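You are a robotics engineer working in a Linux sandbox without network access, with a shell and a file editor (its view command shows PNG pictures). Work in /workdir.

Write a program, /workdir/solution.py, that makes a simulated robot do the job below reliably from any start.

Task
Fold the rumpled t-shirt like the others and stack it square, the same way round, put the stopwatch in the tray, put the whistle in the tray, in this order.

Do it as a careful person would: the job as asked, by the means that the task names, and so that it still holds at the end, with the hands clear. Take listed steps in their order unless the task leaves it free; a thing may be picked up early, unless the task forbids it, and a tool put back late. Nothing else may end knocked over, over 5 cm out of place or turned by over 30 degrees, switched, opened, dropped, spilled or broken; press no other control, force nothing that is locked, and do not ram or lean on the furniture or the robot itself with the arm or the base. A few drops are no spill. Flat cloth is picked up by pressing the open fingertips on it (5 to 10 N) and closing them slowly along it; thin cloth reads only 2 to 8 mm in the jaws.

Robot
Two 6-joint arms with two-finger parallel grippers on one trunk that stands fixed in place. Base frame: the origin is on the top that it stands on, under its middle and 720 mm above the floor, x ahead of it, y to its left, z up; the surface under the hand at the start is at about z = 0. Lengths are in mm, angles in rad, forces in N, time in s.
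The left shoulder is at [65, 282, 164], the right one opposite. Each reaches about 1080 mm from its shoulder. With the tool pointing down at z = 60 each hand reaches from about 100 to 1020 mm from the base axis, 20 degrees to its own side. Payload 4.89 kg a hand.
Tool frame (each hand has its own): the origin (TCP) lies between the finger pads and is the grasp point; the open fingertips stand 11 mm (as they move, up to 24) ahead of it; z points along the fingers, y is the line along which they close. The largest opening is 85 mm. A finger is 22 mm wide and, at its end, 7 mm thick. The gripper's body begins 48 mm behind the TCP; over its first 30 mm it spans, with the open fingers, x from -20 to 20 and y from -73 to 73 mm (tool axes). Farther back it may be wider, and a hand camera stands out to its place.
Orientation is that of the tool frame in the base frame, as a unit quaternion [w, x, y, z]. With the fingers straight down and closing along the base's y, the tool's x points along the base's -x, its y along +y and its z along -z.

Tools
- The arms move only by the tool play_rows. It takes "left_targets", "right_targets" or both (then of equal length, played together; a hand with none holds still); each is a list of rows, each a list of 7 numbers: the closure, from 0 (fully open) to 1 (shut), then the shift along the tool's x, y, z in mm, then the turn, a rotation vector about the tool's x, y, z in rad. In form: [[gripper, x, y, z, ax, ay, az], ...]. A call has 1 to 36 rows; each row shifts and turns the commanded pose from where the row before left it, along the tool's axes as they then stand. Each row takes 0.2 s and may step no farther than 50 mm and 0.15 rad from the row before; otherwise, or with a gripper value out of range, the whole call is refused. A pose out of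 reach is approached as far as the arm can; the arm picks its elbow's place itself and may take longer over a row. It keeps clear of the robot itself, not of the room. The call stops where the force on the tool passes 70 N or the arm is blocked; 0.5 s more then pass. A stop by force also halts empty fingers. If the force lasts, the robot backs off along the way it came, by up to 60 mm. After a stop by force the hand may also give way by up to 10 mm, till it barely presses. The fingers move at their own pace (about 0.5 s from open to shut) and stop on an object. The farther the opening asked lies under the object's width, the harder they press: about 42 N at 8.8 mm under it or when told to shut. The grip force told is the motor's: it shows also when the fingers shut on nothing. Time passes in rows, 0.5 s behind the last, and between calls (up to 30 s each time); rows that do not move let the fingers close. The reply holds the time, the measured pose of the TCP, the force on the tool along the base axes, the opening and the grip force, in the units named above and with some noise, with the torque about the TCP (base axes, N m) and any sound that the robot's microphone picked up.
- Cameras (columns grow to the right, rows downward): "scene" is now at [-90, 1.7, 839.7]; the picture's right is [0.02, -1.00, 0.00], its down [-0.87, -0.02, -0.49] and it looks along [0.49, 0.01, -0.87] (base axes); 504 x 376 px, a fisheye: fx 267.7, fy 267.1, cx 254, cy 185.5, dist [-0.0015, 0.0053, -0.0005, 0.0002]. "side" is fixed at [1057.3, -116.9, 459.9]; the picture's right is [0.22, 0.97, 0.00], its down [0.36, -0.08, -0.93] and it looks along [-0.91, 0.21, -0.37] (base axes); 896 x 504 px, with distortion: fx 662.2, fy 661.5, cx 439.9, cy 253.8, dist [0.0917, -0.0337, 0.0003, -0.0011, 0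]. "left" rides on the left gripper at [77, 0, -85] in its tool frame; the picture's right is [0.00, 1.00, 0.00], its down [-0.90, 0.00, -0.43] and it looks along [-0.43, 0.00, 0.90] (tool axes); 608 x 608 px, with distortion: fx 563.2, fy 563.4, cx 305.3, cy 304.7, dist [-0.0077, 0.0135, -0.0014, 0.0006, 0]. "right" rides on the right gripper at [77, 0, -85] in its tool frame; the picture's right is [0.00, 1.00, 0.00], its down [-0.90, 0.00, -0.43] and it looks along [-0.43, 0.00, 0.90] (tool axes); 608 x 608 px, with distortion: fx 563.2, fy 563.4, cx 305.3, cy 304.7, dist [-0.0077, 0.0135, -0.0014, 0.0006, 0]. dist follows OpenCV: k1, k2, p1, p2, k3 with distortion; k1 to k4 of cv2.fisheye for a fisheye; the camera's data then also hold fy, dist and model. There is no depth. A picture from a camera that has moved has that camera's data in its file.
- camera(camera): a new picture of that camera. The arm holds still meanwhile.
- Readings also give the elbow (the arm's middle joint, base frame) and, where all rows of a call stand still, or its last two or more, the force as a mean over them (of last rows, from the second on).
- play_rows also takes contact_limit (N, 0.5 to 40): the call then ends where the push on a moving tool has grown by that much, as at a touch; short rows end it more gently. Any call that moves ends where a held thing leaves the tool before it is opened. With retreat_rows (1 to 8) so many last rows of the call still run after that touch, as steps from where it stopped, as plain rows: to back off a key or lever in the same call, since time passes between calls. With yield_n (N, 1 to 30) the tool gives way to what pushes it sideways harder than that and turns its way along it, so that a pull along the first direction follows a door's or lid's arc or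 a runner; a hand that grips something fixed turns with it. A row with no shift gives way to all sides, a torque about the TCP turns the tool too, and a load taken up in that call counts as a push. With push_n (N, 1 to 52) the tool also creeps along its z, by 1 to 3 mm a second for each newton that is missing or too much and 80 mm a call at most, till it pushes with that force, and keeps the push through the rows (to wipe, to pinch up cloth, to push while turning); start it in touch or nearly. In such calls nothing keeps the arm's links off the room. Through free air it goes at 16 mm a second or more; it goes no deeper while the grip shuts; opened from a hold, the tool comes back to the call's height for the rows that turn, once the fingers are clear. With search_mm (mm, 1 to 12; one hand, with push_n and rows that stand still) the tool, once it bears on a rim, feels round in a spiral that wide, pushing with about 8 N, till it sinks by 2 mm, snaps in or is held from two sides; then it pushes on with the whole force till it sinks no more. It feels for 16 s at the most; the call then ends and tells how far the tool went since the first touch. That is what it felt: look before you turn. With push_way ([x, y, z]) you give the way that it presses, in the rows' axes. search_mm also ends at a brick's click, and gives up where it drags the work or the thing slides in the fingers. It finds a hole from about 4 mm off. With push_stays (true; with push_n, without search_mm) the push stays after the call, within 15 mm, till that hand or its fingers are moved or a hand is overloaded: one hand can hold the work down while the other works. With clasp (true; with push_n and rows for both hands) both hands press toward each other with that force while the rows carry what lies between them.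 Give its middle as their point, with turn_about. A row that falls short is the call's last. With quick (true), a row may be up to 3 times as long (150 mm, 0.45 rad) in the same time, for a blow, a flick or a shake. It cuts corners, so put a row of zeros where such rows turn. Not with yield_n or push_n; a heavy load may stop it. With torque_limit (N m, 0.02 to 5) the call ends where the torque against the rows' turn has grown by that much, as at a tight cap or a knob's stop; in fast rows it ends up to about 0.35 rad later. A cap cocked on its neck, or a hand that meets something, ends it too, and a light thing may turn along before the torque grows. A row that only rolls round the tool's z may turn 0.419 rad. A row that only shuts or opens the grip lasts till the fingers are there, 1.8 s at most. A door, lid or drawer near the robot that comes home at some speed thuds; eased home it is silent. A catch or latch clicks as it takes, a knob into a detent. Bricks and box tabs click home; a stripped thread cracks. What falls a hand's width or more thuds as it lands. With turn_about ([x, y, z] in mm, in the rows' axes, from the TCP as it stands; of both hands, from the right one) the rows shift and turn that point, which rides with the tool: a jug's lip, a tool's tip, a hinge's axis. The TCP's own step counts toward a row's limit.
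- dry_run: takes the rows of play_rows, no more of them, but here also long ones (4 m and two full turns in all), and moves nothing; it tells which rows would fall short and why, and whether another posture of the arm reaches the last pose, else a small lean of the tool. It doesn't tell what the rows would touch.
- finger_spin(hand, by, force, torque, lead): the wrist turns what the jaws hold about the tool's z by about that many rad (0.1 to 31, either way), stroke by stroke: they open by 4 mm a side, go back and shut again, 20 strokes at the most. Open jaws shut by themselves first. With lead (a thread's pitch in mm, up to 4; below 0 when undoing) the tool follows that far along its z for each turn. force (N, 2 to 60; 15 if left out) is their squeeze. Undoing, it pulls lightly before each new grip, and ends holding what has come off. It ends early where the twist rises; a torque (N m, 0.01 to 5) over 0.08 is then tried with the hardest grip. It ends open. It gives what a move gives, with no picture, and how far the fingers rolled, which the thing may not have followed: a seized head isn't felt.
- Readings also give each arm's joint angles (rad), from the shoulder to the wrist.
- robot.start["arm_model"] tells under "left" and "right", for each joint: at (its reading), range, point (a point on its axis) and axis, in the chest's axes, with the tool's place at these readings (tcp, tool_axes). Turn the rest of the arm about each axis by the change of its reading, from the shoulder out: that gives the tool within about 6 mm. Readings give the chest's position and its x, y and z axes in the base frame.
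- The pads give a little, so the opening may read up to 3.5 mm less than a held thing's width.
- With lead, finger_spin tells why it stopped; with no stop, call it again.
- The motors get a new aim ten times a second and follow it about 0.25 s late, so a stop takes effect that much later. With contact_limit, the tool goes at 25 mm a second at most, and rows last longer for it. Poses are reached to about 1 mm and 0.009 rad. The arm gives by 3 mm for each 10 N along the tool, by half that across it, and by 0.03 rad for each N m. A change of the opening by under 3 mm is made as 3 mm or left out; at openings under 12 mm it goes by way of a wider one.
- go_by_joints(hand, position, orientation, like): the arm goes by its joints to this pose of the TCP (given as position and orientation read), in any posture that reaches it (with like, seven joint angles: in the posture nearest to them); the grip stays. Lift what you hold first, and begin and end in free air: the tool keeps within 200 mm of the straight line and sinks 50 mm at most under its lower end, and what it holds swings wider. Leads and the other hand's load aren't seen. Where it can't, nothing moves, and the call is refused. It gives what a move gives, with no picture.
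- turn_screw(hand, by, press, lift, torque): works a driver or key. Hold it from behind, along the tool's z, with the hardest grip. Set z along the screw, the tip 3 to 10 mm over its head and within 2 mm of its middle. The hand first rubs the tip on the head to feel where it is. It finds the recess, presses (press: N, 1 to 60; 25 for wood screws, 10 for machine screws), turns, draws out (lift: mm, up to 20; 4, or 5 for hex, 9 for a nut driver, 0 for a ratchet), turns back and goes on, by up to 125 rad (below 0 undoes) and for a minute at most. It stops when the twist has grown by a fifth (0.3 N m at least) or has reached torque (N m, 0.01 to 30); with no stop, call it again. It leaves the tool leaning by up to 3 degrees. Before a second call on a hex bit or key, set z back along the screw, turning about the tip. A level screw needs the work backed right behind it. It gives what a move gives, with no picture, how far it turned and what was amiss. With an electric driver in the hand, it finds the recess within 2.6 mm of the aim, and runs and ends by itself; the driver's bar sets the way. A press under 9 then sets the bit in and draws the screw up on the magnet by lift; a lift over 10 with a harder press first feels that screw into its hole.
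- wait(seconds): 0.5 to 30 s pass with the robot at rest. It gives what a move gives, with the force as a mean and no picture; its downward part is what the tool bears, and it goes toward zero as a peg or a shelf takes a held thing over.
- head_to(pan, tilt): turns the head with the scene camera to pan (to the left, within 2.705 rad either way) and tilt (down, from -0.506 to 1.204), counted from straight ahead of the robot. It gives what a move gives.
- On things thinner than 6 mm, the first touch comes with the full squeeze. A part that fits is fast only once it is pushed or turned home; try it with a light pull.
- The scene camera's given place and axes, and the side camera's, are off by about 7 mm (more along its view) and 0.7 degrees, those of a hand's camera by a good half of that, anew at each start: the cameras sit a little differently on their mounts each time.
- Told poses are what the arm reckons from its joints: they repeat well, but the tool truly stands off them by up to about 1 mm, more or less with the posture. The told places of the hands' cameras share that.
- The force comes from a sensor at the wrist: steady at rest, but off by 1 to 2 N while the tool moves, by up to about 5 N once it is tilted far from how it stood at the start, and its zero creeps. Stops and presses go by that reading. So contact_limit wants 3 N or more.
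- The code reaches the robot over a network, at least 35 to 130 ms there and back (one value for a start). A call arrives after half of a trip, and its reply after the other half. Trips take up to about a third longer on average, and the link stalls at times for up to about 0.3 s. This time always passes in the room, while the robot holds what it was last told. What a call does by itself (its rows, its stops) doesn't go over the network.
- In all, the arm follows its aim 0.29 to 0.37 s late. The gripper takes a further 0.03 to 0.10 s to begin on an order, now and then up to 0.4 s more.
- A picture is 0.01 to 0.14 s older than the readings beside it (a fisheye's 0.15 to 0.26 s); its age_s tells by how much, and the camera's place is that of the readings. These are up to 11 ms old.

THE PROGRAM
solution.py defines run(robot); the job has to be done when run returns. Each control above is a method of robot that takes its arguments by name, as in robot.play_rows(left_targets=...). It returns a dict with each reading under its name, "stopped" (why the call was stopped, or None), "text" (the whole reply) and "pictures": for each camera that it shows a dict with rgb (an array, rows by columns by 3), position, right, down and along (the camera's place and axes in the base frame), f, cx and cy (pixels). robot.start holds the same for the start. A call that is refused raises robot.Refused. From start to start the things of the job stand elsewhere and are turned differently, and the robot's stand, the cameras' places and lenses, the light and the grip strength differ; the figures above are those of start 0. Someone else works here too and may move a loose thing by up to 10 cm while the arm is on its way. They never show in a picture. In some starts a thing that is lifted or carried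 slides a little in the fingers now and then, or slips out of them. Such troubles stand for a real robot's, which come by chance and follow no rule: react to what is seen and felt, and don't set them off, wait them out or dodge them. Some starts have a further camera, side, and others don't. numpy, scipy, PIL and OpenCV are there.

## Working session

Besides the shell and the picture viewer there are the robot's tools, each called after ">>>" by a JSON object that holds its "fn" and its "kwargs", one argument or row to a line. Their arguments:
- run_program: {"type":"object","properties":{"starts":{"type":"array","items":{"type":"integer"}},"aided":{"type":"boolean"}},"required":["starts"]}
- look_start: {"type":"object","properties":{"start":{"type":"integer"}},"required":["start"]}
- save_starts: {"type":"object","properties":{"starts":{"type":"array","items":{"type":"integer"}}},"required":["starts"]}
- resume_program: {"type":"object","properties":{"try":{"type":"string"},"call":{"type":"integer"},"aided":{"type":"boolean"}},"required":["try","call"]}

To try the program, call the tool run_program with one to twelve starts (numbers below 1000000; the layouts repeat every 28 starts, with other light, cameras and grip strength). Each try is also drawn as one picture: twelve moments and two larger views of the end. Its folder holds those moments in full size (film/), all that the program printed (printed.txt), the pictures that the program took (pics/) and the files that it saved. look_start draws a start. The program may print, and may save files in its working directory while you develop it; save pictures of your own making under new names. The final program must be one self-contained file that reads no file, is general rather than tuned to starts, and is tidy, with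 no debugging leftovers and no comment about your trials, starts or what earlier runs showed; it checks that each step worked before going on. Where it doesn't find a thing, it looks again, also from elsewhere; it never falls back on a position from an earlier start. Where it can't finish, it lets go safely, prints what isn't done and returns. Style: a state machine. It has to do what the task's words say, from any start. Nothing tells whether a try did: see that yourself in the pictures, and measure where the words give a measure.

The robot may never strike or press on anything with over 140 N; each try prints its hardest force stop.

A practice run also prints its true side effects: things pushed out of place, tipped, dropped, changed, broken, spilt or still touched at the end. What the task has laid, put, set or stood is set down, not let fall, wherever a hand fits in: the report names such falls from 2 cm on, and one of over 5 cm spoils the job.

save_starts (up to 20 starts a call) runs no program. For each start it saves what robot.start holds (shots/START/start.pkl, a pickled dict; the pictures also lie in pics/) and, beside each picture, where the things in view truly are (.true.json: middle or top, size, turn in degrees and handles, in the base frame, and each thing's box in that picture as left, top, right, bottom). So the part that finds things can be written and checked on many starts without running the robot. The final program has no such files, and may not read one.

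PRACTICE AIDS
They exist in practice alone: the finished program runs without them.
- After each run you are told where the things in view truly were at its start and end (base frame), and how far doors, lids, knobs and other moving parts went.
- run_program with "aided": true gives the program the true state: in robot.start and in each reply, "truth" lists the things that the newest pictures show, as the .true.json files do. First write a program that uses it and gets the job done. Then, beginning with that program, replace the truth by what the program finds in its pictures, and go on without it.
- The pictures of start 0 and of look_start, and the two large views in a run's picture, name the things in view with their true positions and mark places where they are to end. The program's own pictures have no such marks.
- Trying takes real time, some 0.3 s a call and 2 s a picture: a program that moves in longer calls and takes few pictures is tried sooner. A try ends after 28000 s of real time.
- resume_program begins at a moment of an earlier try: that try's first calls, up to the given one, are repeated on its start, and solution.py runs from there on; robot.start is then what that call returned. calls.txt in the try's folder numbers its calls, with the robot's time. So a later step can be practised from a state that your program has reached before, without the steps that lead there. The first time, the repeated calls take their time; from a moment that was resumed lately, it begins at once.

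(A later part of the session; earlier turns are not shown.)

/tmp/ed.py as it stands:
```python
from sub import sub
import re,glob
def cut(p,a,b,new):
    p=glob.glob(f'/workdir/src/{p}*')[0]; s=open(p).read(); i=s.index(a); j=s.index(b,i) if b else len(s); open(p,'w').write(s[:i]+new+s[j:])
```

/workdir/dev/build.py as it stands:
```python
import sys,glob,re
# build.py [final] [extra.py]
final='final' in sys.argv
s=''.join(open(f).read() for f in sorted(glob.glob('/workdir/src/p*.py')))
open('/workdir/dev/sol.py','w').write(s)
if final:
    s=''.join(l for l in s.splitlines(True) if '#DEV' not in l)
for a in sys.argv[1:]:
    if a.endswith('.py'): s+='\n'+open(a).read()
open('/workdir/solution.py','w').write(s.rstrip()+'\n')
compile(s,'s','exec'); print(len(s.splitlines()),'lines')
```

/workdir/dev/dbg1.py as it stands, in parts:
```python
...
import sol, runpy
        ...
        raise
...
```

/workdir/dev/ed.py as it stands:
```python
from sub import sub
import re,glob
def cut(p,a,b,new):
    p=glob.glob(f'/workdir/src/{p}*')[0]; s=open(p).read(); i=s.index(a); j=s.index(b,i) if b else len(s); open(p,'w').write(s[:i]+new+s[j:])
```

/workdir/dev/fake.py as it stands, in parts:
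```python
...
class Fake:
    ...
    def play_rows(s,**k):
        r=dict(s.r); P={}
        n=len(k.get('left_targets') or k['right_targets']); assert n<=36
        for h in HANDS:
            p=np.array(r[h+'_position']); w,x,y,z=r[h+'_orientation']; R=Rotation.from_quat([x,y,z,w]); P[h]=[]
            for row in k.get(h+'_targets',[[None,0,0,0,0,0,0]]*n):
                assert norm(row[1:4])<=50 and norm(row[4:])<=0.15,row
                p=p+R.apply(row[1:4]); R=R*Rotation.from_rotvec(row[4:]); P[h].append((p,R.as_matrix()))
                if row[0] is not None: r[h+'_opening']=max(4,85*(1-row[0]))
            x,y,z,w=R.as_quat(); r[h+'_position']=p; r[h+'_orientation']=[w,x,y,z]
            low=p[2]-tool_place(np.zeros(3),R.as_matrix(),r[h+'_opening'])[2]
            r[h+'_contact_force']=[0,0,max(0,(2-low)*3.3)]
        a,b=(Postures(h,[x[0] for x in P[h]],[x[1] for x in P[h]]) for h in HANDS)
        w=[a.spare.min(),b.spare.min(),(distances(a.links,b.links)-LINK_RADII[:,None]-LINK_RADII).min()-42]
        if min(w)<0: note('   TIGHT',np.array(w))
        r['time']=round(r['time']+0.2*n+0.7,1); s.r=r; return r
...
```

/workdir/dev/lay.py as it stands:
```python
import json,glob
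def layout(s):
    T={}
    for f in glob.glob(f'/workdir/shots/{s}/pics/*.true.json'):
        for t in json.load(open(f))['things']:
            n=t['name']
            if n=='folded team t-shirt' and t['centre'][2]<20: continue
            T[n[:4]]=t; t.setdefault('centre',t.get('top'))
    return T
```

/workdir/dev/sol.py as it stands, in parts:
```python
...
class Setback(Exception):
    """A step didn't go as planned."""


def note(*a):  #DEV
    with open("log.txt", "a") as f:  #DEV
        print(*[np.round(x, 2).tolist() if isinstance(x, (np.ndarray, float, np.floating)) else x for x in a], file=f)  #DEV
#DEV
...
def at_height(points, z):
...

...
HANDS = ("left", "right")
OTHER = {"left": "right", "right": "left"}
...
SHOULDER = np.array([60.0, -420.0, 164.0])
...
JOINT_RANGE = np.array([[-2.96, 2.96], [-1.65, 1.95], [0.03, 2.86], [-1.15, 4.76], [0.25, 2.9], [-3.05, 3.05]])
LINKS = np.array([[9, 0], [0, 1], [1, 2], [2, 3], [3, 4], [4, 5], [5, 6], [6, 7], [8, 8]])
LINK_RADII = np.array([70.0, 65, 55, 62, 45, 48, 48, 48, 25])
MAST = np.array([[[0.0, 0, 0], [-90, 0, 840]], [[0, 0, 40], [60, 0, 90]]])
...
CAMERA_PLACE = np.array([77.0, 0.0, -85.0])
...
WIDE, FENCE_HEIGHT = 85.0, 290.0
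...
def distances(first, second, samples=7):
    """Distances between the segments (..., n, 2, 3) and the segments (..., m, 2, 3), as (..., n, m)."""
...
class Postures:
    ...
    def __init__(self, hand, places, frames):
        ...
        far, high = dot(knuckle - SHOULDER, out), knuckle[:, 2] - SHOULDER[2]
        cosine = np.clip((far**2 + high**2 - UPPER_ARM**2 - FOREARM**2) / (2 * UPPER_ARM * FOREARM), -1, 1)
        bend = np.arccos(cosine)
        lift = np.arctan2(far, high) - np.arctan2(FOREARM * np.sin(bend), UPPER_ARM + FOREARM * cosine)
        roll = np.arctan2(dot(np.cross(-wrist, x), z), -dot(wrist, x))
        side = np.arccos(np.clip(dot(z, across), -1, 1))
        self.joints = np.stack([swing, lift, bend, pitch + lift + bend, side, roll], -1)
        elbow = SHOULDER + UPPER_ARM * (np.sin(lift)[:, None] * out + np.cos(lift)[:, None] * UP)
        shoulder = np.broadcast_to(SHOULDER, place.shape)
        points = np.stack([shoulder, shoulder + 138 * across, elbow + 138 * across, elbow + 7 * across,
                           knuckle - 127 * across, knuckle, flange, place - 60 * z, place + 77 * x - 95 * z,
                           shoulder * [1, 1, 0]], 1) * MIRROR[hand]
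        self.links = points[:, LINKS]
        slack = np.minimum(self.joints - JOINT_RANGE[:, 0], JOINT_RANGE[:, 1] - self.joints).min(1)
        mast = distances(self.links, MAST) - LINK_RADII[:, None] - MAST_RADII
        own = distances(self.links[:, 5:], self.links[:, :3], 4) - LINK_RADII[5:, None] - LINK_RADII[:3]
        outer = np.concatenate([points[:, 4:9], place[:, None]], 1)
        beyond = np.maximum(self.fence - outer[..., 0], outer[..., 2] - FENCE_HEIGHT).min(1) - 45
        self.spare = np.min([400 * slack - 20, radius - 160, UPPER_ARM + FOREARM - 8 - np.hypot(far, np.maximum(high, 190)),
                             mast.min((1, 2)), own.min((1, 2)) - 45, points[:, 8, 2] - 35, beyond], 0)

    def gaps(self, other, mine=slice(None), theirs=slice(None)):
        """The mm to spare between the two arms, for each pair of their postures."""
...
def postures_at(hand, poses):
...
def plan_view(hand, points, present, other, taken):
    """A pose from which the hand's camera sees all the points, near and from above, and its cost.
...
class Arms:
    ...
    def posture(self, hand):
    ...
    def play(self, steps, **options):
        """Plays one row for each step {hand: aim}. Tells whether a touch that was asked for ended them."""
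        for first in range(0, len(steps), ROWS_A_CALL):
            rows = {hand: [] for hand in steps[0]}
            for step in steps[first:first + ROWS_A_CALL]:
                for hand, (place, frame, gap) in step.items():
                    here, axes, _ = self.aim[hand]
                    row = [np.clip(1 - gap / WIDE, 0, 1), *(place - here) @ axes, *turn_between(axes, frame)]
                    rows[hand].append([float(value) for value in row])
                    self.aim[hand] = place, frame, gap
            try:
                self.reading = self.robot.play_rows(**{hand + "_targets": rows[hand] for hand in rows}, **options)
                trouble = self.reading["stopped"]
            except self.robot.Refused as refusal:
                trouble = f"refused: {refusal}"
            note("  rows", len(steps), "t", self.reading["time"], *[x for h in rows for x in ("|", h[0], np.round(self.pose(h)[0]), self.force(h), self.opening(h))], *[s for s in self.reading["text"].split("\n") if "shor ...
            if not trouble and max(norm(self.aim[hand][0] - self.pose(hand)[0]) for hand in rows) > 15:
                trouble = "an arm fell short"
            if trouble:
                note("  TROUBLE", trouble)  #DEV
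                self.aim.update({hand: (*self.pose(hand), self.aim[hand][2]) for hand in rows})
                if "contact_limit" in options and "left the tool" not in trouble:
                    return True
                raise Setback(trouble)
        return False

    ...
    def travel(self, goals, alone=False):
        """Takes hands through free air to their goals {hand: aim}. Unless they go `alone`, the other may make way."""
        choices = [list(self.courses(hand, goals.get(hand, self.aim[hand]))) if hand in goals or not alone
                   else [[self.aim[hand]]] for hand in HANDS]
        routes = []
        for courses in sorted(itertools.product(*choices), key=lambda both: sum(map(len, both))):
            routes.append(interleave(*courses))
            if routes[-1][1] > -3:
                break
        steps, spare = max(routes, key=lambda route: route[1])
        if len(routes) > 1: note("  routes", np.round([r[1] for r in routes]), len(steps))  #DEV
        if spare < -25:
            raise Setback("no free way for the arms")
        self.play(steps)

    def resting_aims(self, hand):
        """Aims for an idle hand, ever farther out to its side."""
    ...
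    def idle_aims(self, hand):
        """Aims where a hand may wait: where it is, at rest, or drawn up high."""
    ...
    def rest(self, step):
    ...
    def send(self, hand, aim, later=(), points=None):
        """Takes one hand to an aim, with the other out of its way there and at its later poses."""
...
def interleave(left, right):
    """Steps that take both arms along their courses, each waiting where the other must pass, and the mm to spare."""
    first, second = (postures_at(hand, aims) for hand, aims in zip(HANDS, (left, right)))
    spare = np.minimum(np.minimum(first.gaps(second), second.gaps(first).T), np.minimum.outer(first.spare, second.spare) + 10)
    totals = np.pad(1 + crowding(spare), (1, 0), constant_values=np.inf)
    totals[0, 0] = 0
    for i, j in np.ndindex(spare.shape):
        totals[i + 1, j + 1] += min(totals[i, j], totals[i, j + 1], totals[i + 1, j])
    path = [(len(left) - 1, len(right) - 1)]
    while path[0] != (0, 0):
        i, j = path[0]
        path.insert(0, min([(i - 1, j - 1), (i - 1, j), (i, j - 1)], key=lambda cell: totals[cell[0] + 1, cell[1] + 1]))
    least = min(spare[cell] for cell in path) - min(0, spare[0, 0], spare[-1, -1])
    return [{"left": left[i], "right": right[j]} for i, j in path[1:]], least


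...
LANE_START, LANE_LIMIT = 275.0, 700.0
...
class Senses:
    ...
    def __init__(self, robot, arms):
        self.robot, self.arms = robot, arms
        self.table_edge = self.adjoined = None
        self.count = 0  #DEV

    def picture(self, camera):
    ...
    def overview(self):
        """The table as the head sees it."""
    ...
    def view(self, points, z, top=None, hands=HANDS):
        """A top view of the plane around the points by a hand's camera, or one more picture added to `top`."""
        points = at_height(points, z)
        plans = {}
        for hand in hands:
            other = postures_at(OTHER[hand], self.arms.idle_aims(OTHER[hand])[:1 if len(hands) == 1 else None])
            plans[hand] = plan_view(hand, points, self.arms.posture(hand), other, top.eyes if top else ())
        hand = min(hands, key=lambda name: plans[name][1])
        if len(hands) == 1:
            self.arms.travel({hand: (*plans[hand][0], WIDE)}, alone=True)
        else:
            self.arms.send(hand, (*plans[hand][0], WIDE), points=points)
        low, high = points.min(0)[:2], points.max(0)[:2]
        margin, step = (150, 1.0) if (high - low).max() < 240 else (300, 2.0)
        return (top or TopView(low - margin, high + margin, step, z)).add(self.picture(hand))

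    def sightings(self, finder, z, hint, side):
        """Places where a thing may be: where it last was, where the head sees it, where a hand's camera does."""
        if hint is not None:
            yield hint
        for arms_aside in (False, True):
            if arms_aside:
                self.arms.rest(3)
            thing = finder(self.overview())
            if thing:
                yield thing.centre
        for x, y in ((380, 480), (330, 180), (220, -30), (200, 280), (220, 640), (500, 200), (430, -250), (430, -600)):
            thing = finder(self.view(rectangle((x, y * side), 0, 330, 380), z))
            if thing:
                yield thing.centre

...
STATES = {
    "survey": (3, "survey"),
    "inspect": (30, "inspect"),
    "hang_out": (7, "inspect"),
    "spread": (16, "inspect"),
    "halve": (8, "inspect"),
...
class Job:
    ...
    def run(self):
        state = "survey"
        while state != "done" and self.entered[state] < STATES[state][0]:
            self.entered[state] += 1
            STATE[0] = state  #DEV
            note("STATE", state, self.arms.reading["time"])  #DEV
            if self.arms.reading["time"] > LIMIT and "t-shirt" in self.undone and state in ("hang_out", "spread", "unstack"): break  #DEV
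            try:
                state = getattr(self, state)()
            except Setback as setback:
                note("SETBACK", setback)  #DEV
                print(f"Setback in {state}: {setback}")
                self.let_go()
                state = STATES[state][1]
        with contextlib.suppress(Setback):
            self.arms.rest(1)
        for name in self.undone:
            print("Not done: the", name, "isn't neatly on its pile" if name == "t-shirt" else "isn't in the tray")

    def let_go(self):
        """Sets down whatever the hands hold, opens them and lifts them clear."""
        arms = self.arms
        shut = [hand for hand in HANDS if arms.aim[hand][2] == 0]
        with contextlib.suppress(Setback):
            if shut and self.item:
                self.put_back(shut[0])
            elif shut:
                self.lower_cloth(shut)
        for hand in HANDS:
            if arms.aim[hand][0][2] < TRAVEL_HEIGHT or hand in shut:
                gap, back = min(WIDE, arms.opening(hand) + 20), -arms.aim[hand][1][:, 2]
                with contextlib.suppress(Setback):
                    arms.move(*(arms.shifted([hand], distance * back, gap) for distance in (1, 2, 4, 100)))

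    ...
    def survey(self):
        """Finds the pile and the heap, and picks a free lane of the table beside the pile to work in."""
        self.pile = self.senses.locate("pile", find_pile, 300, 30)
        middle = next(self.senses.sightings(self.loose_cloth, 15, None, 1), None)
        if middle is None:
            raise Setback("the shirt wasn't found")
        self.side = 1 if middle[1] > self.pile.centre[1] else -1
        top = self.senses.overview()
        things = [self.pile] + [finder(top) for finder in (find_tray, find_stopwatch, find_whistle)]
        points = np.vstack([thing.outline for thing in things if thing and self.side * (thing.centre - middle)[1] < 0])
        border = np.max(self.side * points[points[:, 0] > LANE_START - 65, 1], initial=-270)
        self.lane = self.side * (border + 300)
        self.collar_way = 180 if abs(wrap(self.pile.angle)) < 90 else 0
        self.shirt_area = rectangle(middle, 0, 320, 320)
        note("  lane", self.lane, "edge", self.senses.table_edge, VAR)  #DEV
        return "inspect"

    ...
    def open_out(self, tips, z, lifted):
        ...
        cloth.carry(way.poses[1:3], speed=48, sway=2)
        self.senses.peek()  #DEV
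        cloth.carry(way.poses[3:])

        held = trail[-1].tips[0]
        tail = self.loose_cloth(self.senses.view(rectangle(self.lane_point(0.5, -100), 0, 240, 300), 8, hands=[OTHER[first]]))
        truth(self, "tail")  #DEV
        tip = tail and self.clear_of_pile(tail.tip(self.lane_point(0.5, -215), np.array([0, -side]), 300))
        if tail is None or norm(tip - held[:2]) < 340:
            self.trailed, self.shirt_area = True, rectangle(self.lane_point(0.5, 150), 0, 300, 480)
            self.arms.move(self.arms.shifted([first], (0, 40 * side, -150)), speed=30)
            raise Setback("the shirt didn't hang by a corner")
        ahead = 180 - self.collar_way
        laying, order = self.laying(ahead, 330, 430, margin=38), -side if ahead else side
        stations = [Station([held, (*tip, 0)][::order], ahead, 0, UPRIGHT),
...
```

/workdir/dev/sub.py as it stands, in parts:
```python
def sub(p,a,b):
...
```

View /workdir/v/a.png

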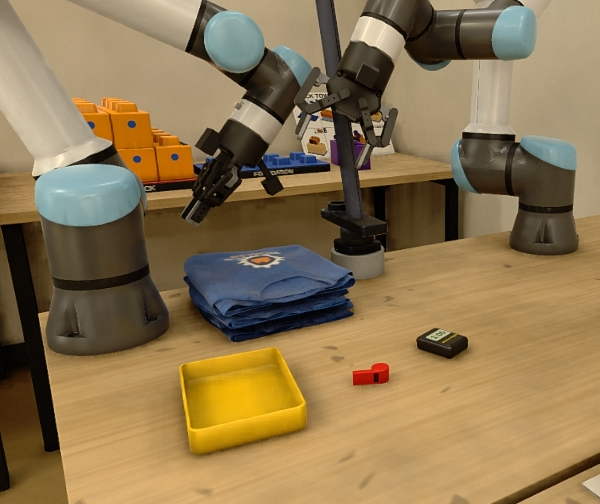

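```bash
cd /workdir && PYTHONPATH=dev:$PYTHONPATH python3 - <<'E'
from ed import *
sub('p1','[6, 7], [8, 8]])','[6, 7], [8, 8], [10, 11]])')
sub('p1','48, 48, 48, 25])','48, 48, 48, 25, 25])')
sub('p1','''        shoulder = np.broadcast_to(SHOULDER, place.shape)
''','''        shoulder, jaw = np.broadcast_to(SHOULDER, place.shape), 45 * np.cross(z, x)
''')
sub('p1','shoulder * [1, 1, 0]], 1)','shoulder * [1, 1, 0], place - 10 * z + jaw, place - 10 * z - jaw], 1)')
sub('p1','distances(self.links, MAST) - LINK_RADII[:, None]','distances(self.links[:, :9], MAST) - LINK_RADII[:9, None]')
sub('p1','distances(self.links[:, 5:], self.links[:, :3], 4) - LINK_RADII[5:, None]','distances(self.links[:, 5:9], self.links[:, :3], 4) - LINK_RADII[5:9, None]')
sub('p2','''    spare = np.minimum(np.minimum(first.gaps(second), second.gaps(first).T), np.minimum.outer(first.spare, second.spare) + 10)
''','''    apart = np.minimum(first.gaps(second), second.gaps(first).T)
    spare = np.minimum(apart - 15, np.minimum.outer(first.spare, second.spare) + 10)
''')
sub('p2','if spare < -25:','if spare < -35:')
sub('p5','''        self.table_edge = self.adjoined = None
''','''        self.table_edge = self.adjoined = None
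        self.unreached = []
''')
cut('p5','''        points = at_height(points, z)
        plans''','''        low, high = points.min''','''        arms, points, alone = self.arms, at_height(points, z), len(hands) == 1
        plans = {}
        for hand in hands:
            other = postures_at(OTHER[hand], arms.idle_aims(OTHER[hand])[:1 if alone else None])
            plans[hand] = plan_view(hand, points, arms.posture(hand), other, self.unreached + (top.eyes if top else []))
        hand = min(hands, key=lambda name: plans[name][1])
        place, frame = plans[hand][0]
        try:
            if alone:
                arms.travel({hand: (place, frame, WIDE)}, alone)
            else:
                arms.send(hand, (place, frame, WIDE), points=points)
        except Setback:
            self.unreached.append(place + frame @ CAMERA_PLACE)
            raise
''')
sub('p0','''    """A step didn't go as planned."""
''','''    """A step didn't go as planned."""


class Cramped(Setback):
    """The arms didn't get to where they were sent."""
''')
sub('p2','''                raise Setback(trouble)''','''                raise Setback(trouble) if "left the tool" in trouble else Cramped(trouble)''')
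sub('p2','raise Setback("no free way for the arms")','raise Cramped("no free way for the arms")')
sub('p6','''                self.let_go()
                state = STATES[state][1]
        with contextlib.suppress(Setback):
            self.arms.rest(1)
''','''                self.let_go()
                if isinstance(setback, Cramped):
                    self.withdraw()
                state = STATES[state][1]
        self.withdraw()
''')
sub('p6','''    def let_go(self):''','''    def withdraw(self):
        """Takes both hands to rest, together or else one after the other."""
        for hands in (HANDS, ["left"], ["right"], HANDS):
            with contextlib.suppress(Setback):
                self.arms.travel({hand: self.arms.resting_aims(hand)[2] for hand in hands}, alone=True)
                if hands == HANDS:
                    return

    def let_go(self):''')
cut('p6','''        top = self.senses.overview()
        things''','''        self.collar_way = 180''','''        self.arms.rest(3)
        top = self.senses.overview()
        things = [self.pile] + [finder(top) for finder in (find_tray, find_stopwatch, find_whistle)]
        points = np.vstack([thing.outline for thing in things if thing and self.side * (thing.centre - middle)[1] < 0])
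        border = np.max(self.side * points[points[:, 0] > LANE_START - 65, 1], initial=-110)
        self.lane = self.side * (border + 300)
''')
E
sed -i 's/(distances(a.links,b.links)-LINK_RADII\[:,None\]-LINK_RADII)/(distances(a.links,b.links)-LINK_RADII[:,None]-LINK_RADII)/' dev/fake.py
python3 dev/build.py && sed -i 's/norm(tip - held\[:2\]) < 340/False/' dev/sol.py; (python3 dev/pm.py 0 > /tmp/pm.txt &) ; time python3 dev/dbg1.py 16 2 7 0 12 21; cut -c1-220 /tmp/f/log.txt | grep -E "=====|STATE|routes|plan|TIGHT|SETBACK|lane" | sed "s/plan .* spare/sp/; s/cost/c/" | awk '/^=====/{printf "\n%s ",$0; next}/^STATE/{printf "| %s ",$2; next}{printf "%s;",$0}'; echo; tail -30 /tmp/pm.txt | cut -c1-150
```

```text
1661 lines

===== 16 | survey   routes [-56.0, 13.0] 12;  lane 271.0 edge 669.0 {};| inspect | hang_out   sp 29.58 c 4.24;  sp 21.27 c 1.71;  sp 30.84 c 1.0;| inspect | spread   sp 33.93 c 2.96;  sp 35.0 c 0.69;| inspect | halve   sp 19.0 c 11.81;  sp 19.0 c 11.17;| inspect | stack   routes [-37.0, 13.0] 12;  sp 7.38 c 35.09;  routes [-32.0, -7.0, 13.0] 15;  routes [-72.0, -10.0, -1.0] 25;  sp 3.01 c 18.29;  routes [-18.0, -51.0, -79.0, -36.0, -59.0, -79.0, -8.0, -30.0, -36.0, -51.0, 0.0] 42;| pat_down   sp 34.75 c 0.4;  sp 18.8 c 2.8;| check_stack   routes [-27.0, -55.0, -83.0, -67.0, 20.0] 21;| unstack   sp 29.58 c 3.76;  routes [-10.0, 20.0] 20;  sp 21.27 c 1.32;  sp 30.84 c 1.0;
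===== 2 | survey   lane 199.0 edge 600.0 {};| inspect | hang_out   sp 14.71 c 6.9;  routes [-64.0, -1.0] 14;  sp 9.4 c 6.95;  sp 15.9 c 4.78;| inspect | spread   routes [-12.0, 19.0] 11;  sp 21.1 c 5.56;  sp 28.88 c 1.07;| inspect | halve   sp 9.03 c 14.6;  routes [-37.0, -4.0, 0.0] 23;  sp 9.03 c 13.59;| inspect | stack   sp 4.41 c 27.07;  sp 5.25 c 15.88;  routes [-23.0, -27.0, -70.0, -70.0, -90.0, 0.0] 31;| pat_down   sp 20.92 c 0.54;  sp 13.53 c 2.51;| check_stack   routes [-50.0, 5.0] 20;| unstack   sp 29.15 c 4.03;SETBACK the shirt didn't hang by a corner;
===== 7 | survey   lane -190.0 edge 705.0 {};| inspect | hang_out   sp 26.52 c 2.96;  sp 35.2 c 0.23;  sp 40.81 c 0.02;| inspect | spread   sp 24.74 c 3.72;  sp 20.17 c 2.69;| inspect | halve   sp 64.35 c 0.84;  sp 64.35 c 0.05;| inspect | stack   sp -4.84 c 60.54;  routes [-47.0, -9.0, -7.0, -27.0, -12.0, -5.0, -26.0, -7.0, -7.0, -6.0, -6.0, -5.0, -26.0, -9.0, -7.0, -5.0] 27;  routes [-21.0, 18.0] 10;  sp 9.28 c 14.68;| pat_down   sp 131.03 c 0.39;  routes [-14.0, 6.0] 17;  sp 131.03 c 0.08;| check_stack | unstack   sp 26.52 c 5.56;  sp 35.2 c 0.01;  sp 40.81 c 0.02;
===== 0 | survey   lane -269.0 edge 684.0 {};| inspect | hang_out   sp 23.56 c 2.18;  routes [-53.0, 5.0] 14;  sp 45.4 c 0.01;  sp 72.78 c 0.02;| inspect | spread   sp 21.58 c 4.71;  sp 25.22 c 2.52;| inspect | halve   sp 27.07 c 0.81;  sp 27.07 c 0.08;| inspect   routes [-55.0, 3.0] 14;| stack   sp 18.27 c 9.25;  sp 18.0 c 9.59;| pat_down   sp 131.03 c 0.18;  sp 131.03 c 0.08;  routes [-11.0, 14.0] 11;| check_stack | unstack   sp 23.56 c 3.17;  sp 45.4 c 0.01;  sp 72.78 c 0.02;
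===== 12 | survey   lane -410.0 edge 702.0 {};| inspect | hang_out   sp 22.96 c 1.2;  sp 23.09 c 2.03;  sp 31.13 c 0.23;| inspect | spread   sp 2.98 c 7.89;   TIGHT [66.66, 115.42, -1.04];  sp 27.01 c 1.25;| inspect | halve   sp 26.55 c 3.5;  sp 20.66 c 2.99;| inspect | stack   sp 5.68 c 16.61;  sp -62.96 c 90.14;| pat_down   sp 131.03 c 0.2;  sp 131.03 c 0.07;| check_stack | unstack   sp 22.96 c 1.96;  sp 23.09 c 2.26;  sp 38.28 c 0.23;
===== 21 | survey   lane -343.89 edge 678.0 {};| inspect | hang_out   sp 16.39 c 1.97;  sp 20.51 c 1.14;  sp 51.63 c 0.24;| inspect | spread   sp 14.41 c 4.63;  sp 27.31 c 1.69;| inspect | halve   sp 19.79 c 1.6;  sp 19.79 c 0.87;| inspect | stack   sp 19.67 c 8.57;  sp -9.59 c 38.25;| pat_down   sp 131.03 c 0.29;  sp 131.03 c 0.07;| check_stack | unstack   sp 16.39 c 2.22;  sp 20.51 c 1.35;  sp 51.63 c 0.24;
real	1m51.183s
user	1m47.982s
sys	0m1.741s
```

```bash
cd /workdir && sleep 20; cat /tmp/pm.txt | cut -c1-130; python3 dev/build.py
```

```text
1661 lines
```

```bash
cd /workdir && cat dev/pm.py | head -40; time python3 dev/pm.py 0 2>&1 | cut -c1-130
```

```text
import sys; sys.path.insert(0,'/workdir/dev')
from fake import *
from lay import layout
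import os; os.chdir('/tmp/f')
from types import SimpleNamespace as NS
rng=np.random.default_rng(int(sys.argv[1]))
J=float(sys.argv[2]) if len(sys.argv)>2 else 0
PILES={2:(62,-195,-90),16:(92,-198,-90),7:(495,384,67),19:(500,170,95)}
for s in range(28):
    L=layout(s); arms=Arms(Fake(s)); 
    p=PILES.get(s) or (*L['fold']['centre'][:2],L['fold']['yaw'])
    obs=[Box(Placement(np.array(p[:2]),p[2]-90),250,221,73)]
    tray=NS(centre=np.array(L['matc']['centre'][:2]),angle=L['matc']['yaw']); out=[]
    for item,k,da in zip(ITEMS,('stop','whis'),(90,0)):
        th=NS(centre=np.array(L[k]['centre'][:2]),angle=L[k]['yaw']+da)
        for _ in range(50 if J else 0):
            c=th.centre+unit(rng.uniform(0,360))*rng.uniform(40,J)
            if clearance(at_height([c],5),MAST_FOOT+obs+[Box(Placement(tray.centre,tray.angle),160,115,30)])>45 and norm(c-(60,420))>130 and c[0]>60: th.centre=c; break
        t=time.time()
        try: m=plan_move(arms,item,th,tray,obs,Counter())
        except Setback as e: out.append(f'{k} {th.centre.round()} NONE'); continue
        t=time.time()-t
        w=postures_at(m.hand,m.poses); idle=postures_at(OTHER[m.hand],[m.idle]); boxes=MAST_FOOT+tray_walls(tray)+obs
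        room=lambda i,h:clearance(w.places[i]+h@w.frames[i].T,boxes)
        tip=w.places[-1]+22*w.frames[-1][:,2]
        try: arms.travel({m.hand:(m.poses[0][0]-130*m.poses[0][1][:,2],m.poses[0][1],85.),OTHER[m.hand]:m.idle}); arms.carry([{m.hand:q} for q in m.poses]); arms.move(arms.shifted([m.hand],110*UP)); arms.rest(1); ok=''
        except Setback as e: ok='NOWAY'
        out.append(f"{k} {m.cost:4.1f} {m.hand[0]}{m.manner[1]} {m.manner[2]:3d} g{m.grip.angle:3d} sp{w.spare.min():3.0f} gap{w.gaps(idle).min():4.0f} z{m.idle[0][2]:.0f} room{room(0,gripper_hull(m.grip.width+24)):3.0f},{room(-1,gripper_hull(m.grip.width+12)):3.0f} {t:.1f}s {ok}")
        obs=obs+[Box(Placement(tip[:2],heading(w.frames[-1][:,1])+m.grip.angle),68,50,24)]
    print(f'{s:2d}',' | '.join(out))
 0 stop  2.3 r0   0 g 90 sp 56 gap  31 z257 room 45, 16 1.3s  | whis  6.5 l1  24 g 80 sp 24 gap 260 z257 room 47,  7 2.5s 
 1 stop 10.8 r1  48 g 90 sp 16 gap  51 z481 room 12,  9 0.3s  | whis  5.2 l1  12 g 80 sp 39 gap 247 z257 room 90, 14 5.0s 
 2 stop  5.5 r1  24 g 90 sp 52 gap 162 z358 room  6, 13 0.3s  | whis  6.1 l1 -12 g 80 sp 40 gap  36 z257 room 47,  9 2.4s 
 3 stop  5.9 r0 -12 g 90 sp 27 gap  18 z481 room 27, 15 1.1s  | whis  5.3 l0 -24 g 80 sp 39 gap 284 z257 room 90,  9 1.7s 
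 4 stop  3.8 r0  12 g 90 sp 23 gap  76 z262 room 30, 15 0.6s  | whis  5.9 r1 -12 g100 sp 48 gap  31 z481 room 52,  9 2.6s 
 5 stop  2.9 r1   0 g 90 sp 54 gap  31 z257 room 62, 16 2.2s  | whis 11.9 r1 -24 g 80 sp 41 gap  31 z481 room 17,  9 3.1s 
 6 stop  3.1 r1   0 g 90 sp 48 gap  27 z257 room 19, 16 2.7s  | whis  4.4 l1 -12 g100 sp 21 gap 264 z257 room 71,  9 1.9s 
 7 stop  5.0 l1  24 g 90 sp 16 gap 202 z336 room 44, 13 0.6s  | whis  4.1 l1 -12 g 80 sp 25 gap 312 z257 room 56,  9 1.6s 
 8 stop  8.8 l1  48 g 90 sp 34 gap  80 z277 room 48,  9 1.1s  | whis  3.8 l1   0 g 80 sp 36 gap 199 z257 room 43,  9 2.5s 
 9 stop  2.2 l0 -12 g 90 sp 30 gap 166 z366 room 44, 15 1.3s  | whis  7.7 r0  12 g100 sp 57 gap  33 z481 room 15,  9 5.6s 
10 stop  2.9 r0   0 g 90 sp 85 gap  53 z257 room 16, 16 2.1s  | whis  5.8 l0 -24 g100 sp 18 gap 227 z257 room 18,  9 3.2s 
11 stop  3.3 r0 -12 g 90 sp 49 gap  40 z481 room 32, 15 1.1s  | whis  5.6 l0 -24 g 80 sp 36 gap 341 z257 room 70,  9 3.9s 
12 stop  4.1 r0  12 g 90 sp 47 gap  39 z481 room 41, 15 2.2s  | whis  6.9 l1  24 g 80 sp 17 gap 359 z257 room 68,  9 3.7s 
13 stop  3.9 r1  12 g 90 sp 15 gap  42 z257 room 19, 15 1.3s  | whis  4.6 l1  24 g100 sp 35 gap 292 z257 room 62,  9 4.2s 
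14 stop  3.2 l1  12 g 90 sp 25 gap 111 z294 room 30, 15 2.1s  | whis  5.0 l0 -24 g 80 sp 40 gap 237 z257 room171,  9 2.0s 
15 stop  2.7 l0 -12 g 90 sp 32 gap 182 z259 room119, 15 0.4s  | whis  4.9 l1  24 g100 sp 37 gap 178 z257 room 17,  9 6.0s 
16 stop  2.1 r0   0 g 90 sp 76 gap 120 z364 room 78, 16 1.5s  | whis  3.4 r0   0 g100 sp 29 gap 177 z257 room 79,  9 5.5s 
17 stop  3.0 r1  12 g 90 sp 61 gap  23 z344 room 67, 15 1.4s  | whis  3.9 l0 -12 g 80 sp 32 gap 225 z257 room 27,  9 3.8s 
18 stop  5.6 r1  24 g 90 sp 11 gap  33 z284 room 25, 13 0.8s  | whis  7.2 l1  24 g100 sp 23 gap 266 z257 room 82,  7 2.9s 
19 stop  2.8 r1  12 g 90 sp 73 gap  31 z257 room 29, 15 2.3s  | whis  6.5 l1  24 g 80 sp 46 gap 263 z257 room 18,  7 1.0s 
20 stop  5.2 r1 -12 g 90 sp 40 gap  25 z257 room 95,  9 2.4s  | whis  6.7 l0 -36 g 80 sp 35 gap 277 z257 room138,  9 2.0s 
21 stop  3.3 l0 -12 g 90 sp 26 gap 196 z263 room 11, 15 0.7s  | whis  4.2 l0 -12 g 80 sp 32 gap 265 z257 room 75,  9 2.3s 
22 stop  5.6 l1  36 g 90 sp 29 gap 148 z322 room 27, 12 1.4s  | whis  4.3 l1  12 g 80 sp 31 gap 243 z257 room101,  9 1.8s 
23 stop  4.3 r0  12 g 90 sp 52 gap  37 z257 room 19,  9 3.0s  | whis  4.5 l1 -12 g100 sp 26 gap 271 z257 room 69,  9 4.7s 
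24 stop  5.4 l1  36 g 90 sp 32 gap 138 z298 room 15, 12 0.3s  | whis  6.1 l0 -24 g 80 sp 30 gap 172 z257 room 33,  8 5.2s 
25 stop  2.4 l0 -12 g 90 sp 38 gap 161 z264 room 42, 15 1.5s  | whis  8.9 r0  12 g100 sp 44 gap  29 z481 room 65,  9 5.5s 
26 stop  2.4 r0   0 g 90 sp 61 gap  32 z257 room 40, 16 2.1s  | whis  4.4 l1 -12 g100 sp 26 gap 259 z257 room 15, 11 3.4s 
27 stop  8.0 l1  36 g 90 sp 11 gap  70 z339 room 31, 12 0.7s  | whis  3.9 l1  12 g100 sp 26 gap 262 z257 room 89,  9 3.2s 
real	2m23.215s
user	2m22.877s
sys	0m0.192s
```

>>> {"fn": "run_program", "kwargs": {
  "starts": [72,70,71,73,74,75,76,78,79,80,81,83],
  "aided": true
}}

```text
start 72: the program ran to its end; ended at 303 s after 130 calls; force stops 0; side effects: none; picture: runs/032_start72/film.png
truly, at the start (base frame, mm): rumpled team t-shirt middle [279.0, 210.0, 26.0], its own corners (two of the hem, then the upper outer ends) [[222.0, 196.0, 6.0], [255.0, 238.0, 2.0], [284.0, 176.0, 1.0], [300.0, 355.0, 7.0]], the middle of its top edge [325.0, 242.0, 2.0], 20% lying open; stopwatch middle [384.0, -50.0, 10.0], turned 116.0 degrees; match tray top [369.0, -330.0, 4.0], turned 172.0 degrees; whistle middle [419.0, -178.0, 9.0], turned -115.0 degrees; leaflet middle [777.0, 100.0, 133.0], turned 90.0 degrees; tray middle [369.0, -330.0, 15.0], turned 172.0 degrees
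truly, at the end (base frame, mm): rumpled team t-shirt middle [423.0, 565.0, 24.0], its own corners (two of the hem, then the upper outer ends) [[454.0, 690.0, 2.0], [486.0, 560.0, 2.0], [493.0, 447.0, 1.0], [454.0, 679.0, 1.0]], the middle of its top edge [449.0, 592.0, 34.0], 21% lying open; stopwatch middle [335.0, -321.0, 14.0], turned 81.0 degrees; match tray top [369.0, -330.0, 4.0], turned 171.0 degrees; whistle middle [406.0, -356.0, 13.0], turned -111.0 degrees; tray middle [369.0, -330.0, 15.0], turned 171.0 degrees; leaflet middle [777.0, 100.0, 133.0], turned 90.0 degrees
Setback in unstack: the shirt didn't hang by a corner

start 70: the program ran to its end; ended at 247 s after 119 calls; force stops 0; side effects: none; picture: runs/032_start70/film.png
truly, at the start (base frame, mm): rumpled team t-shirt middle [393.0, -116.0, 26.0], its own corners (two of the hem, then the upper outer ends) [[449.0, -95.0, 6.0], [420.0, -141.0, 2.0], [384.0, -82.0, 1.0], [388.0, -262.0, 7.0]], the middle of its top edge [351.0, -152.0, 2.0], 20% lying open; stopwatch middle [244.0, 98.0, 10.0], turned -45.0 degrees; match tray top [201.0, 235.0, 4.0], turned -4.0 degrees; whistle middle [476.0, 542.0, 9.0], turned 97.0 degrees; folded team t-shirt middle [482.0, 175.0, 31.0], turned 89.0 degrees; folded team t-shirt middle [473.0, 173.0, 10.0], turned 86.0 degrees; tray middle [201.0, 235.0, 15.0], turned -4.0 degrees
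truly, at the end (base frame, mm): rumpled team t-shirt middle [497.0, 176.0, 53.0], its own corners (two of the hem, then the upper outer ends) [[382.0, 147.0, 50.0], [400.0, 197.0, 43.0], [502.0, 159.0, 42.0], [463.0, 225.0, 53.0]], the middle of its top edge [371.0, 168.0, 49.0], 30% lying open; stopwatch middle [222.0, 230.0, 14.0], turned 85.0 degrees; match tray top [199.0, 235.0, 4.0], turned -4.0 degrees; whistle middle [154.0, 233.0, 13.0], turned 76.0 degrees; folded team t-shirt middle [482.0, 175.0, 31.0], turned 89.0 degrees; folded team t-shirt middle [473.0, 173.0, 10.0], turned 86.0 degrees; tray middle [199.0, 235.0, 15.0], turned -4.0 degrees
Setback in pick_up: the stopwatch is no longer where it was

start 71: the program ran to its end; ended at 251 s after 124 calls; force stops 0; side effects: none; picture: runs/032_start71/film.png
truly, at the start (base frame, mm): rumpled team t-shirt middle [339.0, -237.0, 26.0], its own corners (two of the hem, then the upper outer ends) [[398.0, -231.0, 6.0], [359.0, -268.0, 2.0], [339.0, -202.0, 1.0], [297.0, -377.0, 7.0]], the middle of its top edge [289.0, -262.0, 2.0], 21% lying open; stopwatch middle [334.0, 416.0, 10.0], turned 129.0 degrees; match tray top [225.0, 230.0, 4.0], turned -16.0 degrees; whistle middle [360.0, 294.0, 9.0], turned -81.0 degrees; folded team t-shirt middle [491.0, 104.0, 31.0], turned 91.0 degrees; folded team t-shirt middle [482.0, 100.0, 10.0], turned 88.0 degrees
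truly, at the end (base frame, mm): rumpled team t-shirt middle [505.0, 109.0, 53.0], its own corners (two of the hem, then the upper outer ends) [[391.0, 86.0, 43.0], [381.0, 169.0, 51.0], [508.0, 89.0, 58.0], [495.0, 136.0, 42.0]], the middle of its top edge [388.0, 100.0, 50.0], 29% lying open; stopwatch middle [264.0, 221.0, 14.0], turned 74.0 degrees; match tray top [225.0, 230.0, 4.0], turned -16.0 degrees; whistle middle [195.0, 249.0, 13.0], turned 158.0 degrees; folded team t-shirt middle [491.0, 104.0, 31.0], turned 91.0 degrees; folded team t-shirt middle [482.0, 100.0, 10.0], turned 88.0 degrees; tray middle [225.0, 230.0, 15.0], turned -16.0 degrees
Setback in pick_up: the whistle is no longer where it was

start 73: the program ran to its end; ended at 246 s after 111 calls; force stops 0; side effects: none; picture: runs/032_start73/film.png
truly, at the start (base frame, mm): rumpled team t-shirt middle [432.0, -275.0, 26.0], its own corners (two of the hem, then the upper outer ends) [[492.0, -272.0, 6.0], [451.0, -307.0, 2.0], [435.0, -240.0, 1.0], [383.0, -412.0, 7.0]], the middle of its top edge [381.0, -297.0, 2.0], 20% lying open; stopwatch middle [245.0, -32.0, 10.0], turned -50.0 degrees; match tray top [211.0, 249.0, 4.0], turned -159.0 degrees; whistle middle [385.0, 265.0, 9.0], turned -175.0 degrees; folded team t-shirt middle [488.0, 81.0, 31.0], turned 98.0 degrees; folded team t-shirt middle [477.0, 70.0, 10.0], turned 95.0 degrees
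truly, at the end (base frame, mm): rumpled team t-shirt middle [498.0, 87.0, 52.0], its own corners (two of the hem, then the upper outer ends) [[379.0, 47.0, 43.0], [373.0, 129.0, 43.0], [492.0, 71.0, 58.0], [465.0, 130.0, 42.0]], the middle of its top edge [386.0, 67.0, 50.0], 28% lying open; stopwatch middle [239.0, 259.0, 14.0], turned 111.0 degrees; match tray top [211.0, 249.0, 4.0], turned -159.0 degrees; whistle middle [173.0, 232.0, 13.0], turned 107.0 degrees; folded team t-shirt middle [488.0, 81.0, 31.0], turned 98.0 degrees; folded team t-shirt middle [477.0, 70.0, 10.0], turned 95.0 degrees; tray middle [211.0, 249.0, 15.0], turned -159.0 degrees

start 74: the program ran to its end; ended at 244 s after 114 calls; force stops 0; side effects: none; picture: runs/032_start74/film.png
truly, at the start (base frame, mm): rumpled team t-shirt middle [391.0, -221.0, 26.0], its own corners (two of the hem, then the upper outer ends) [[439.0, -187.0, 6.0], [424.0, -238.0, 2.0], [374.0, -191.0, 1.0], [424.0, -363.0, 7.0]], the middle of its top edge [360.0, -268.0, 2.0], 20% lying open; stopwatch middle [106.0, -5.0, 10.0], turned -117.0 degrees; match tray top [193.0, 209.0, 4.0], turned -67.0 degrees; whistle middle [319.0, 437.0, 9.0], turned -57.0 degrees
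truly, at the end (base frame, mm): rumpled team t-shirt middle [519.0, 205.0, 51.0], its own corners (two of the hem, then the upper outer ends) [[417.0, 149.0, 43.0], [396.0, 223.0, 43.0], [516.0, 175.0, 53.0], [476.0, 235.0, 43.0]], the middle of its top edge [397.0, 181.0, 46.0], 29% lying open; stopwatch middle [210.0, 183.0, 14.0], turned -157.0 degrees; match tray top [193.0, 209.0, 4.0], turned -67.0 degrees; whistle middle [174.0, 239.0, 13.0], turned -140.0 degrees; folded team t-shirt middle [512.0, 204.0, 31.0], turned 102.0 degrees; folded team t-shirt middle [501.0, 192.0, 10.0], turned 99.0 degrees; tray middle [193.0, 209.0, 15.0], turned -67.0 degrees

start 75: the program ran to its end; ended at 229 s after 111 calls; force stops 0; side effects: none; picture: runs/032_start75/film.png
truly, at the start (base frame, mm): rumpled team t-shirt middle [290.0, -205.0, 26.0], its own corners (two of the hem, then the upper outer ends) [[331.0, -163.0, 6.0], [325.0, -216.0, 2.0], [268.0, -178.0, 1.0], [347.0, -340.0, 7.0]], the middle of its top edge [267.0, -256.0, 2.0], 20% lying open; stopwatch middle [300.0, 15.0, 10.0], turned -154.0 degrees; match tray top [246.0, 290.0, 4.0], turned 88.0 degrees; whistle middle [298.0, 425.0, 9.0], turned -4.0 degrees
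truly, at the end (base frame, mm): rumpled team t-shirt middle [536.0, 245.0, 52.0], its own corners (two of the hem, then the upper outer ends) [[415.0, 217.0, 43.0], [426.0, 273.0, 43.0], [534.0, 204.0, 42.0], [501.0, 262.0, 59.0]], the middle of its top edge [414.0, 253.0, 49.0], 29% lying open; stopwatch middle [250.0, 262.0, 14.0], turned 178.0 degrees; match tray top [246.0, 290.0, 4.0], turned 88.0 degrees; whistle middle [238.0, 325.0, 13.0], turned -55.0 degrees; folded team t-shirt middle [518.0, 241.0, 31.0], turned 89.0 degrees; folded team t-shirt middle [509.0, 239.0, 10.0], turned 87.0 degrees; tray middle [246.0, 290.0, 15.0], turned 88.0 degrees

start 76: the program ran to its end; ended at 256 s after 122 calls; force stops 0; side effects: none; picture: runs/032_start76/film.png
truly, at the start (base frame, mm): rumpled team t-shirt middle [380.0, -98.0, 26.0], its own corners (two of the hem, then the upper outer ends) [[436.0, -76.0, 6.0], [409.0, -123.0, 2.0], [372.0, -64.0, 1.0], [378.0, -244.0, 7.0]], the middle of its top edge [339.0, -135.0, 2.0], 20% lying open; stopwatch middle [214.0, 32.0, 10.0], turned 102.0 degrees; match tray top [216.0, 324.0, 4.0], turned 70.0 degrees; whistle middle [337.0, 527.0, 9.0], turned -118.0 degrees; folded team t-shirt middle [511.0, 256.0, 31.0], turned 99.0 degrees; folded team t-shirt middle [500.0, 245.0, 10.0], turned 96.0 degrees
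truly, at the end (base frame, mm): rumpled team t-shirt middle [535.0, 254.0, 51.0], its own corners (two of the hem, then the upper outer ends) [[417.0, 200.0, 43.0], [414.0, 263.0, 43.0], [545.0, 220.0, 42.0], [506.0, 280.0, 51.0]], the middle of its top edge [419.0, 243.0, 50.0], 29% lying open; stopwatch middle [208.0, 294.0, 14.0], turned 70.0 degrees; match tray top [216.0, 324.0, 4.0], turned 70.0 degrees; whistle middle [229.0, 354.0, 13.0], turned 154.0 degrees; folded team t-shirt middle [511.0, 257.0, 31.0], turned 99.0 degrees; folded team t-shirt middle [500.0, 245.0, 10.0], turned 96.0 degrees; tray middle [216.0, 324.0, 15.0], turned 70.0 degrees
Setback in pick_up: the stopwatch is no longer where it was

start 78: the program ran to its end; ended at 241 s after 118 calls; force stops 0; side effects: none; picture: runs/032_start78/film.png
truly, at the start (base frame, mm): rumpled team t-shirt middle [440.0, -216.0, 26.0], its own corners (two of the hem, then the upper outer ends) [[481.0, -172.0, 6.0], [476.0, -226.0, 2.0], [418.0, -189.0, 1.0], [502.0, -348.0, 7.0]], the middle of its top edge [420.0, -267.0, 2.0], 20% lying open; stopwatch middle [220.0, 366.0, 10.0], turned -115.0 degrees; match tray top [233.0, 213.0, 4.0], turned -177.0 degrees; whistle middle [355.0, 433.0, 9.0], turned 41.0 degrees; folded team t-shirt middle [511.0, 162.0, 31.0], turned 83.0 degrees; folded team t-shirt middle [502.0, 165.0, 10.0], turned 81.0 degrees; tray middle [233.0, 213.0, 15.0], turned -177.0 degrees
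truly, at the end (base frame, mm): rumpled team t-shirt middle [526.0, 155.0, 52.0], its own corners (two of the hem, then the upper outer ends) [[396.0, 144.0, 43.0], [411.0, 214.0, 43.0], [515.0, 133.0, 42.0], [499.0, 192.0, 47.0]], the middle of its top edge [412.0, 166.0, 52.0], 30% lying open; stopwatch middle [264.0, 218.0, 14.0], turned -87.0 degrees; match tray top [233.0, 213.0, 4.0], turned -177.0 degrees; whistle middle [195.0, 202.0, 13.0], turned -67.0 degrees; folded team t-shirt middle [511.0, 162.0, 31.0], turned 83.0 degrees; folded team t-shirt middle [502.0, 165.0, 10.0], turned 81.0 degrees; tray middle [233.0, 213.0, 15.0], turned -177.0 degrees

start 79: the program ran to its end; ended at 258 s after 114 calls; force stops 0; side effects: none; picture: runs/032_start79/film.png
truly, at the start (base frame, mm): rumpled team t-shirt middle [384.0, -223.0, 26.0], its own corners (two of the hem, then the upper outer ends) [[444.0, -215.0, 6.0], [406.0, -253.0, 2.0], [384.0, -188.0, 1.0], [348.0, -365.0, 7.0]], the middle of its top edge [336.0, -250.0, 2.0], 20% lying open; stopwatch middle [239.0, 52.0, 10.0], turned -110.0 degrees; match tray top [214.0, 295.0, 4.0], turned -121.0 degrees; whistle middle [417.0, 308.0, 9.0], turned 25.0 degrees; folded team t-shirt middle [497.0, 53.0, 31.0], turned 109.0 degrees; folded team t-shirt middle [488.0, 41.0, 10.0], turned 107.0 degrees; tray middle [214.0, 295.0, 15.0], turned -121.0 degrees
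truly, at the end (base frame, mm): rumpled team t-shirt middle [508.0, 60.0, 51.0], its own corners (two of the hem, then the upper outer ends) [[420.0, -18.0, 47.0], [385.0, 80.0, 46.0], [498.0, 31.0, 46.0], [473.0, 85.0, 42.0]], the middle of its top edge [395.0, 15.0, 48.0], 30% lying open; stopwatch middle [232.0, 329.0, 14.0], turned -31.0 degrees; match tray top [214.0, 295.0, 4.0], turned -121.0 degrees; whistle middle [207.0, 270.0, 13.0], turned 125.0 degrees; folded team t-shirt middle [497.0, 53.0, 31.0], turned 109.0 degrees; folded team t-shirt middle [488.0, 41.0, 10.0], turned 107.0 degrees; tray middle [214.0, 295.0, 15.0], turned -121.0 degrees

start 80: the program ran to its end; ended at 261 s after 125 calls; force stops 0; side effects: none; picture: runs/032_start80/film.png
truly, at the start (base frame, mm): rumpled team t-shirt middle [365.0, -316.0, 26.0], its own corners (two of the hem, then the upper outer ends) [[418.0, -287.0, 6.0], [396.0, -337.0, 2.0], [353.0, -283.0, 1.0], [381.0, -461.0, 7.0]], the middle of its top edge [329.0, -357.0, 2.0], 20% lying open; stopwatch middle [118.0, 60.0, 10.0], turned -130.0 degrees; match tray top [227.0, 273.0, 4.0], turned -87.0 degrees; whistle middle [420.0, 301.0, 9.0], turned 107.0 degrees; folded team t-shirt middle [480.0, 94.0, 31.0], turned 100.0 degrees; folded team t-shirt middle [468.0, 82.0, 10.0], turned 97.0 degrees
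truly, at the end (base frame, mm): rumpled team t-shirt middle [488.0, 103.0, 55.0], its own corners (two of the hem, then the upper outer ends) [[367.0, 74.0, 51.0], [370.0, 118.0, 43.0], [464.0, 62.0, 59.0], [485.0, 132.0, 42.0]], the middle of its top edge [372.0, 68.0, 57.0], 27% lying open; stopwatch middle [226.0, 296.0, 14.0], turned -178.0 degrees; match tray top [227.0, 273.0, 4.0], turned -87.0 degrees; whistle middle [236.0, 234.0, 13.0], turned 158.0 degrees; folded team t-shirt middle [480.0, 95.0, 31.0], turned 100.0 degrees; folded team t-shirt middle [468.0, 82.0, 10.0], turned 97.0 degrees; tray middle [227.0, 273.0, 15.0], turned -87.0 degrees

start 81: the program ran to its end; ended at 256 s after 115 calls; force stops 0; side effects: none; picture: runs/032_start81/film.png
truly, at the start (base frame, mm): rumpled team t-shirt middle [334.0, -298.0, 26.0], its own corners (two of the hem, then the upper outer ends) [[390.0, -279.0, 6.0], [361.0, -324.0, 2.0], [326.0, -264.0, 1.0], [325.0, -443.0, 7.0]], the middle of its top edge [291.0, -333.0, 2.0], 20% lying open; stopwatch middle [188.0, 12.0, 10.0], turned 58.0 degrees; match tray top [206.0, 267.0, 4.0], turned -51.0 degrees; whistle middle [362.0, 400.0, 9.0], turned -130.0 degrees; folded team t-shirt middle [525.0, 163.0, 31.0], turned 93.0 degrees; folded team t-shirt middle [515.0, 157.0, 10.0], turned 90.0 degrees; tray middle [206.0, 267.0, 15.0], turned -51.0 degrees
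truly, at the end (base frame, mm): rumpled team t-shirt middle [542.0, 169.0, 52.0], its own corners (two of the hem, then the upper outer ends) [[433.0, 140.0, 43.0], [417.0, 203.0, 43.0], [527.0, 134.0, 50.0], [525.0, 207.0, 42.0]], the middle of its top edge [421.0, 153.0, 49.0], 28% lying open; stopwatch middle [224.0, 247.0, 14.0], turned 39.0 degrees; match tray top [206.0, 267.0, 4.0], turned -51.0 degrees; whistle middle [184.0, 298.0, 13.0], turned -122.0 degrees; folded team t-shirt middle [525.0, 163.0, 31.0], turned 93.0 degrees; folded team t-shirt middle [515.0, 157.0, 10.0], turned 90.0 degrees; tray middle [206.0, 267.0, 15.0], turned -51.0 degrees

start 83: the program ran to its end; ended at 239 s after 120 calls; force stops 0; side effects: none; picture: runs/032_start83/film.png
truly, at the start (base frame, mm): rumpled team t-shirt middle [392.0, -307.0, 26.0], its own corners (two of the hem, then the upper outer ends) [[437.0, -268.0, 6.0], [427.0, -321.0, 2.0], [372.0, -278.0, 1.0], [438.0, -445.0, 7.0]], the middle of its top edge [366.0, -356.0, 2.0], 21% lying open; stopwatch middle [230.0, 423.0, 10.0], turned -67.0 degrees; match tray top [224.0, 269.0, 4.0], turned 94.0 degrees; whistle middle [404.0, 403.0, 9.0], turned -63.0 degrees; folded team t-shirt middle [501.0, 165.0, 31.0], turned 104.0 degrees; folded team t-shirt middle [490.0, 152.0, 10.0], turned 101.0 degrees
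truly, at the end (base frame, mm): rumpled team t-shirt middle [507.0, 167.0, 52.0], its own corners (two of the hem, then the upper outer ends) [[402.0, 125.0, 43.0], [382.0, 177.0, 43.0], [510.0, 133.0, 50.0], [468.0, 200.0, 42.0]], the middle of its top edge [389.0, 137.0, 51.0], 28% lying open; stopwatch middle [231.0, 240.0, 14.0], turned -176.0 degrees; match tray top [224.0, 269.0, 4.0], turned 94.0 degrees; whistle middle [225.0, 304.0, 13.0], turned -51.0 degrees; folded team t-shirt middle [501.0, 165.0, 31.0], turned 104.0 degrees; folded team t-shirt middle [490.0, 152.0, 10.0], turned 101.0 degrees; tray middle [224.0, 269.0, 15.0], turned 94.0 degrees
```

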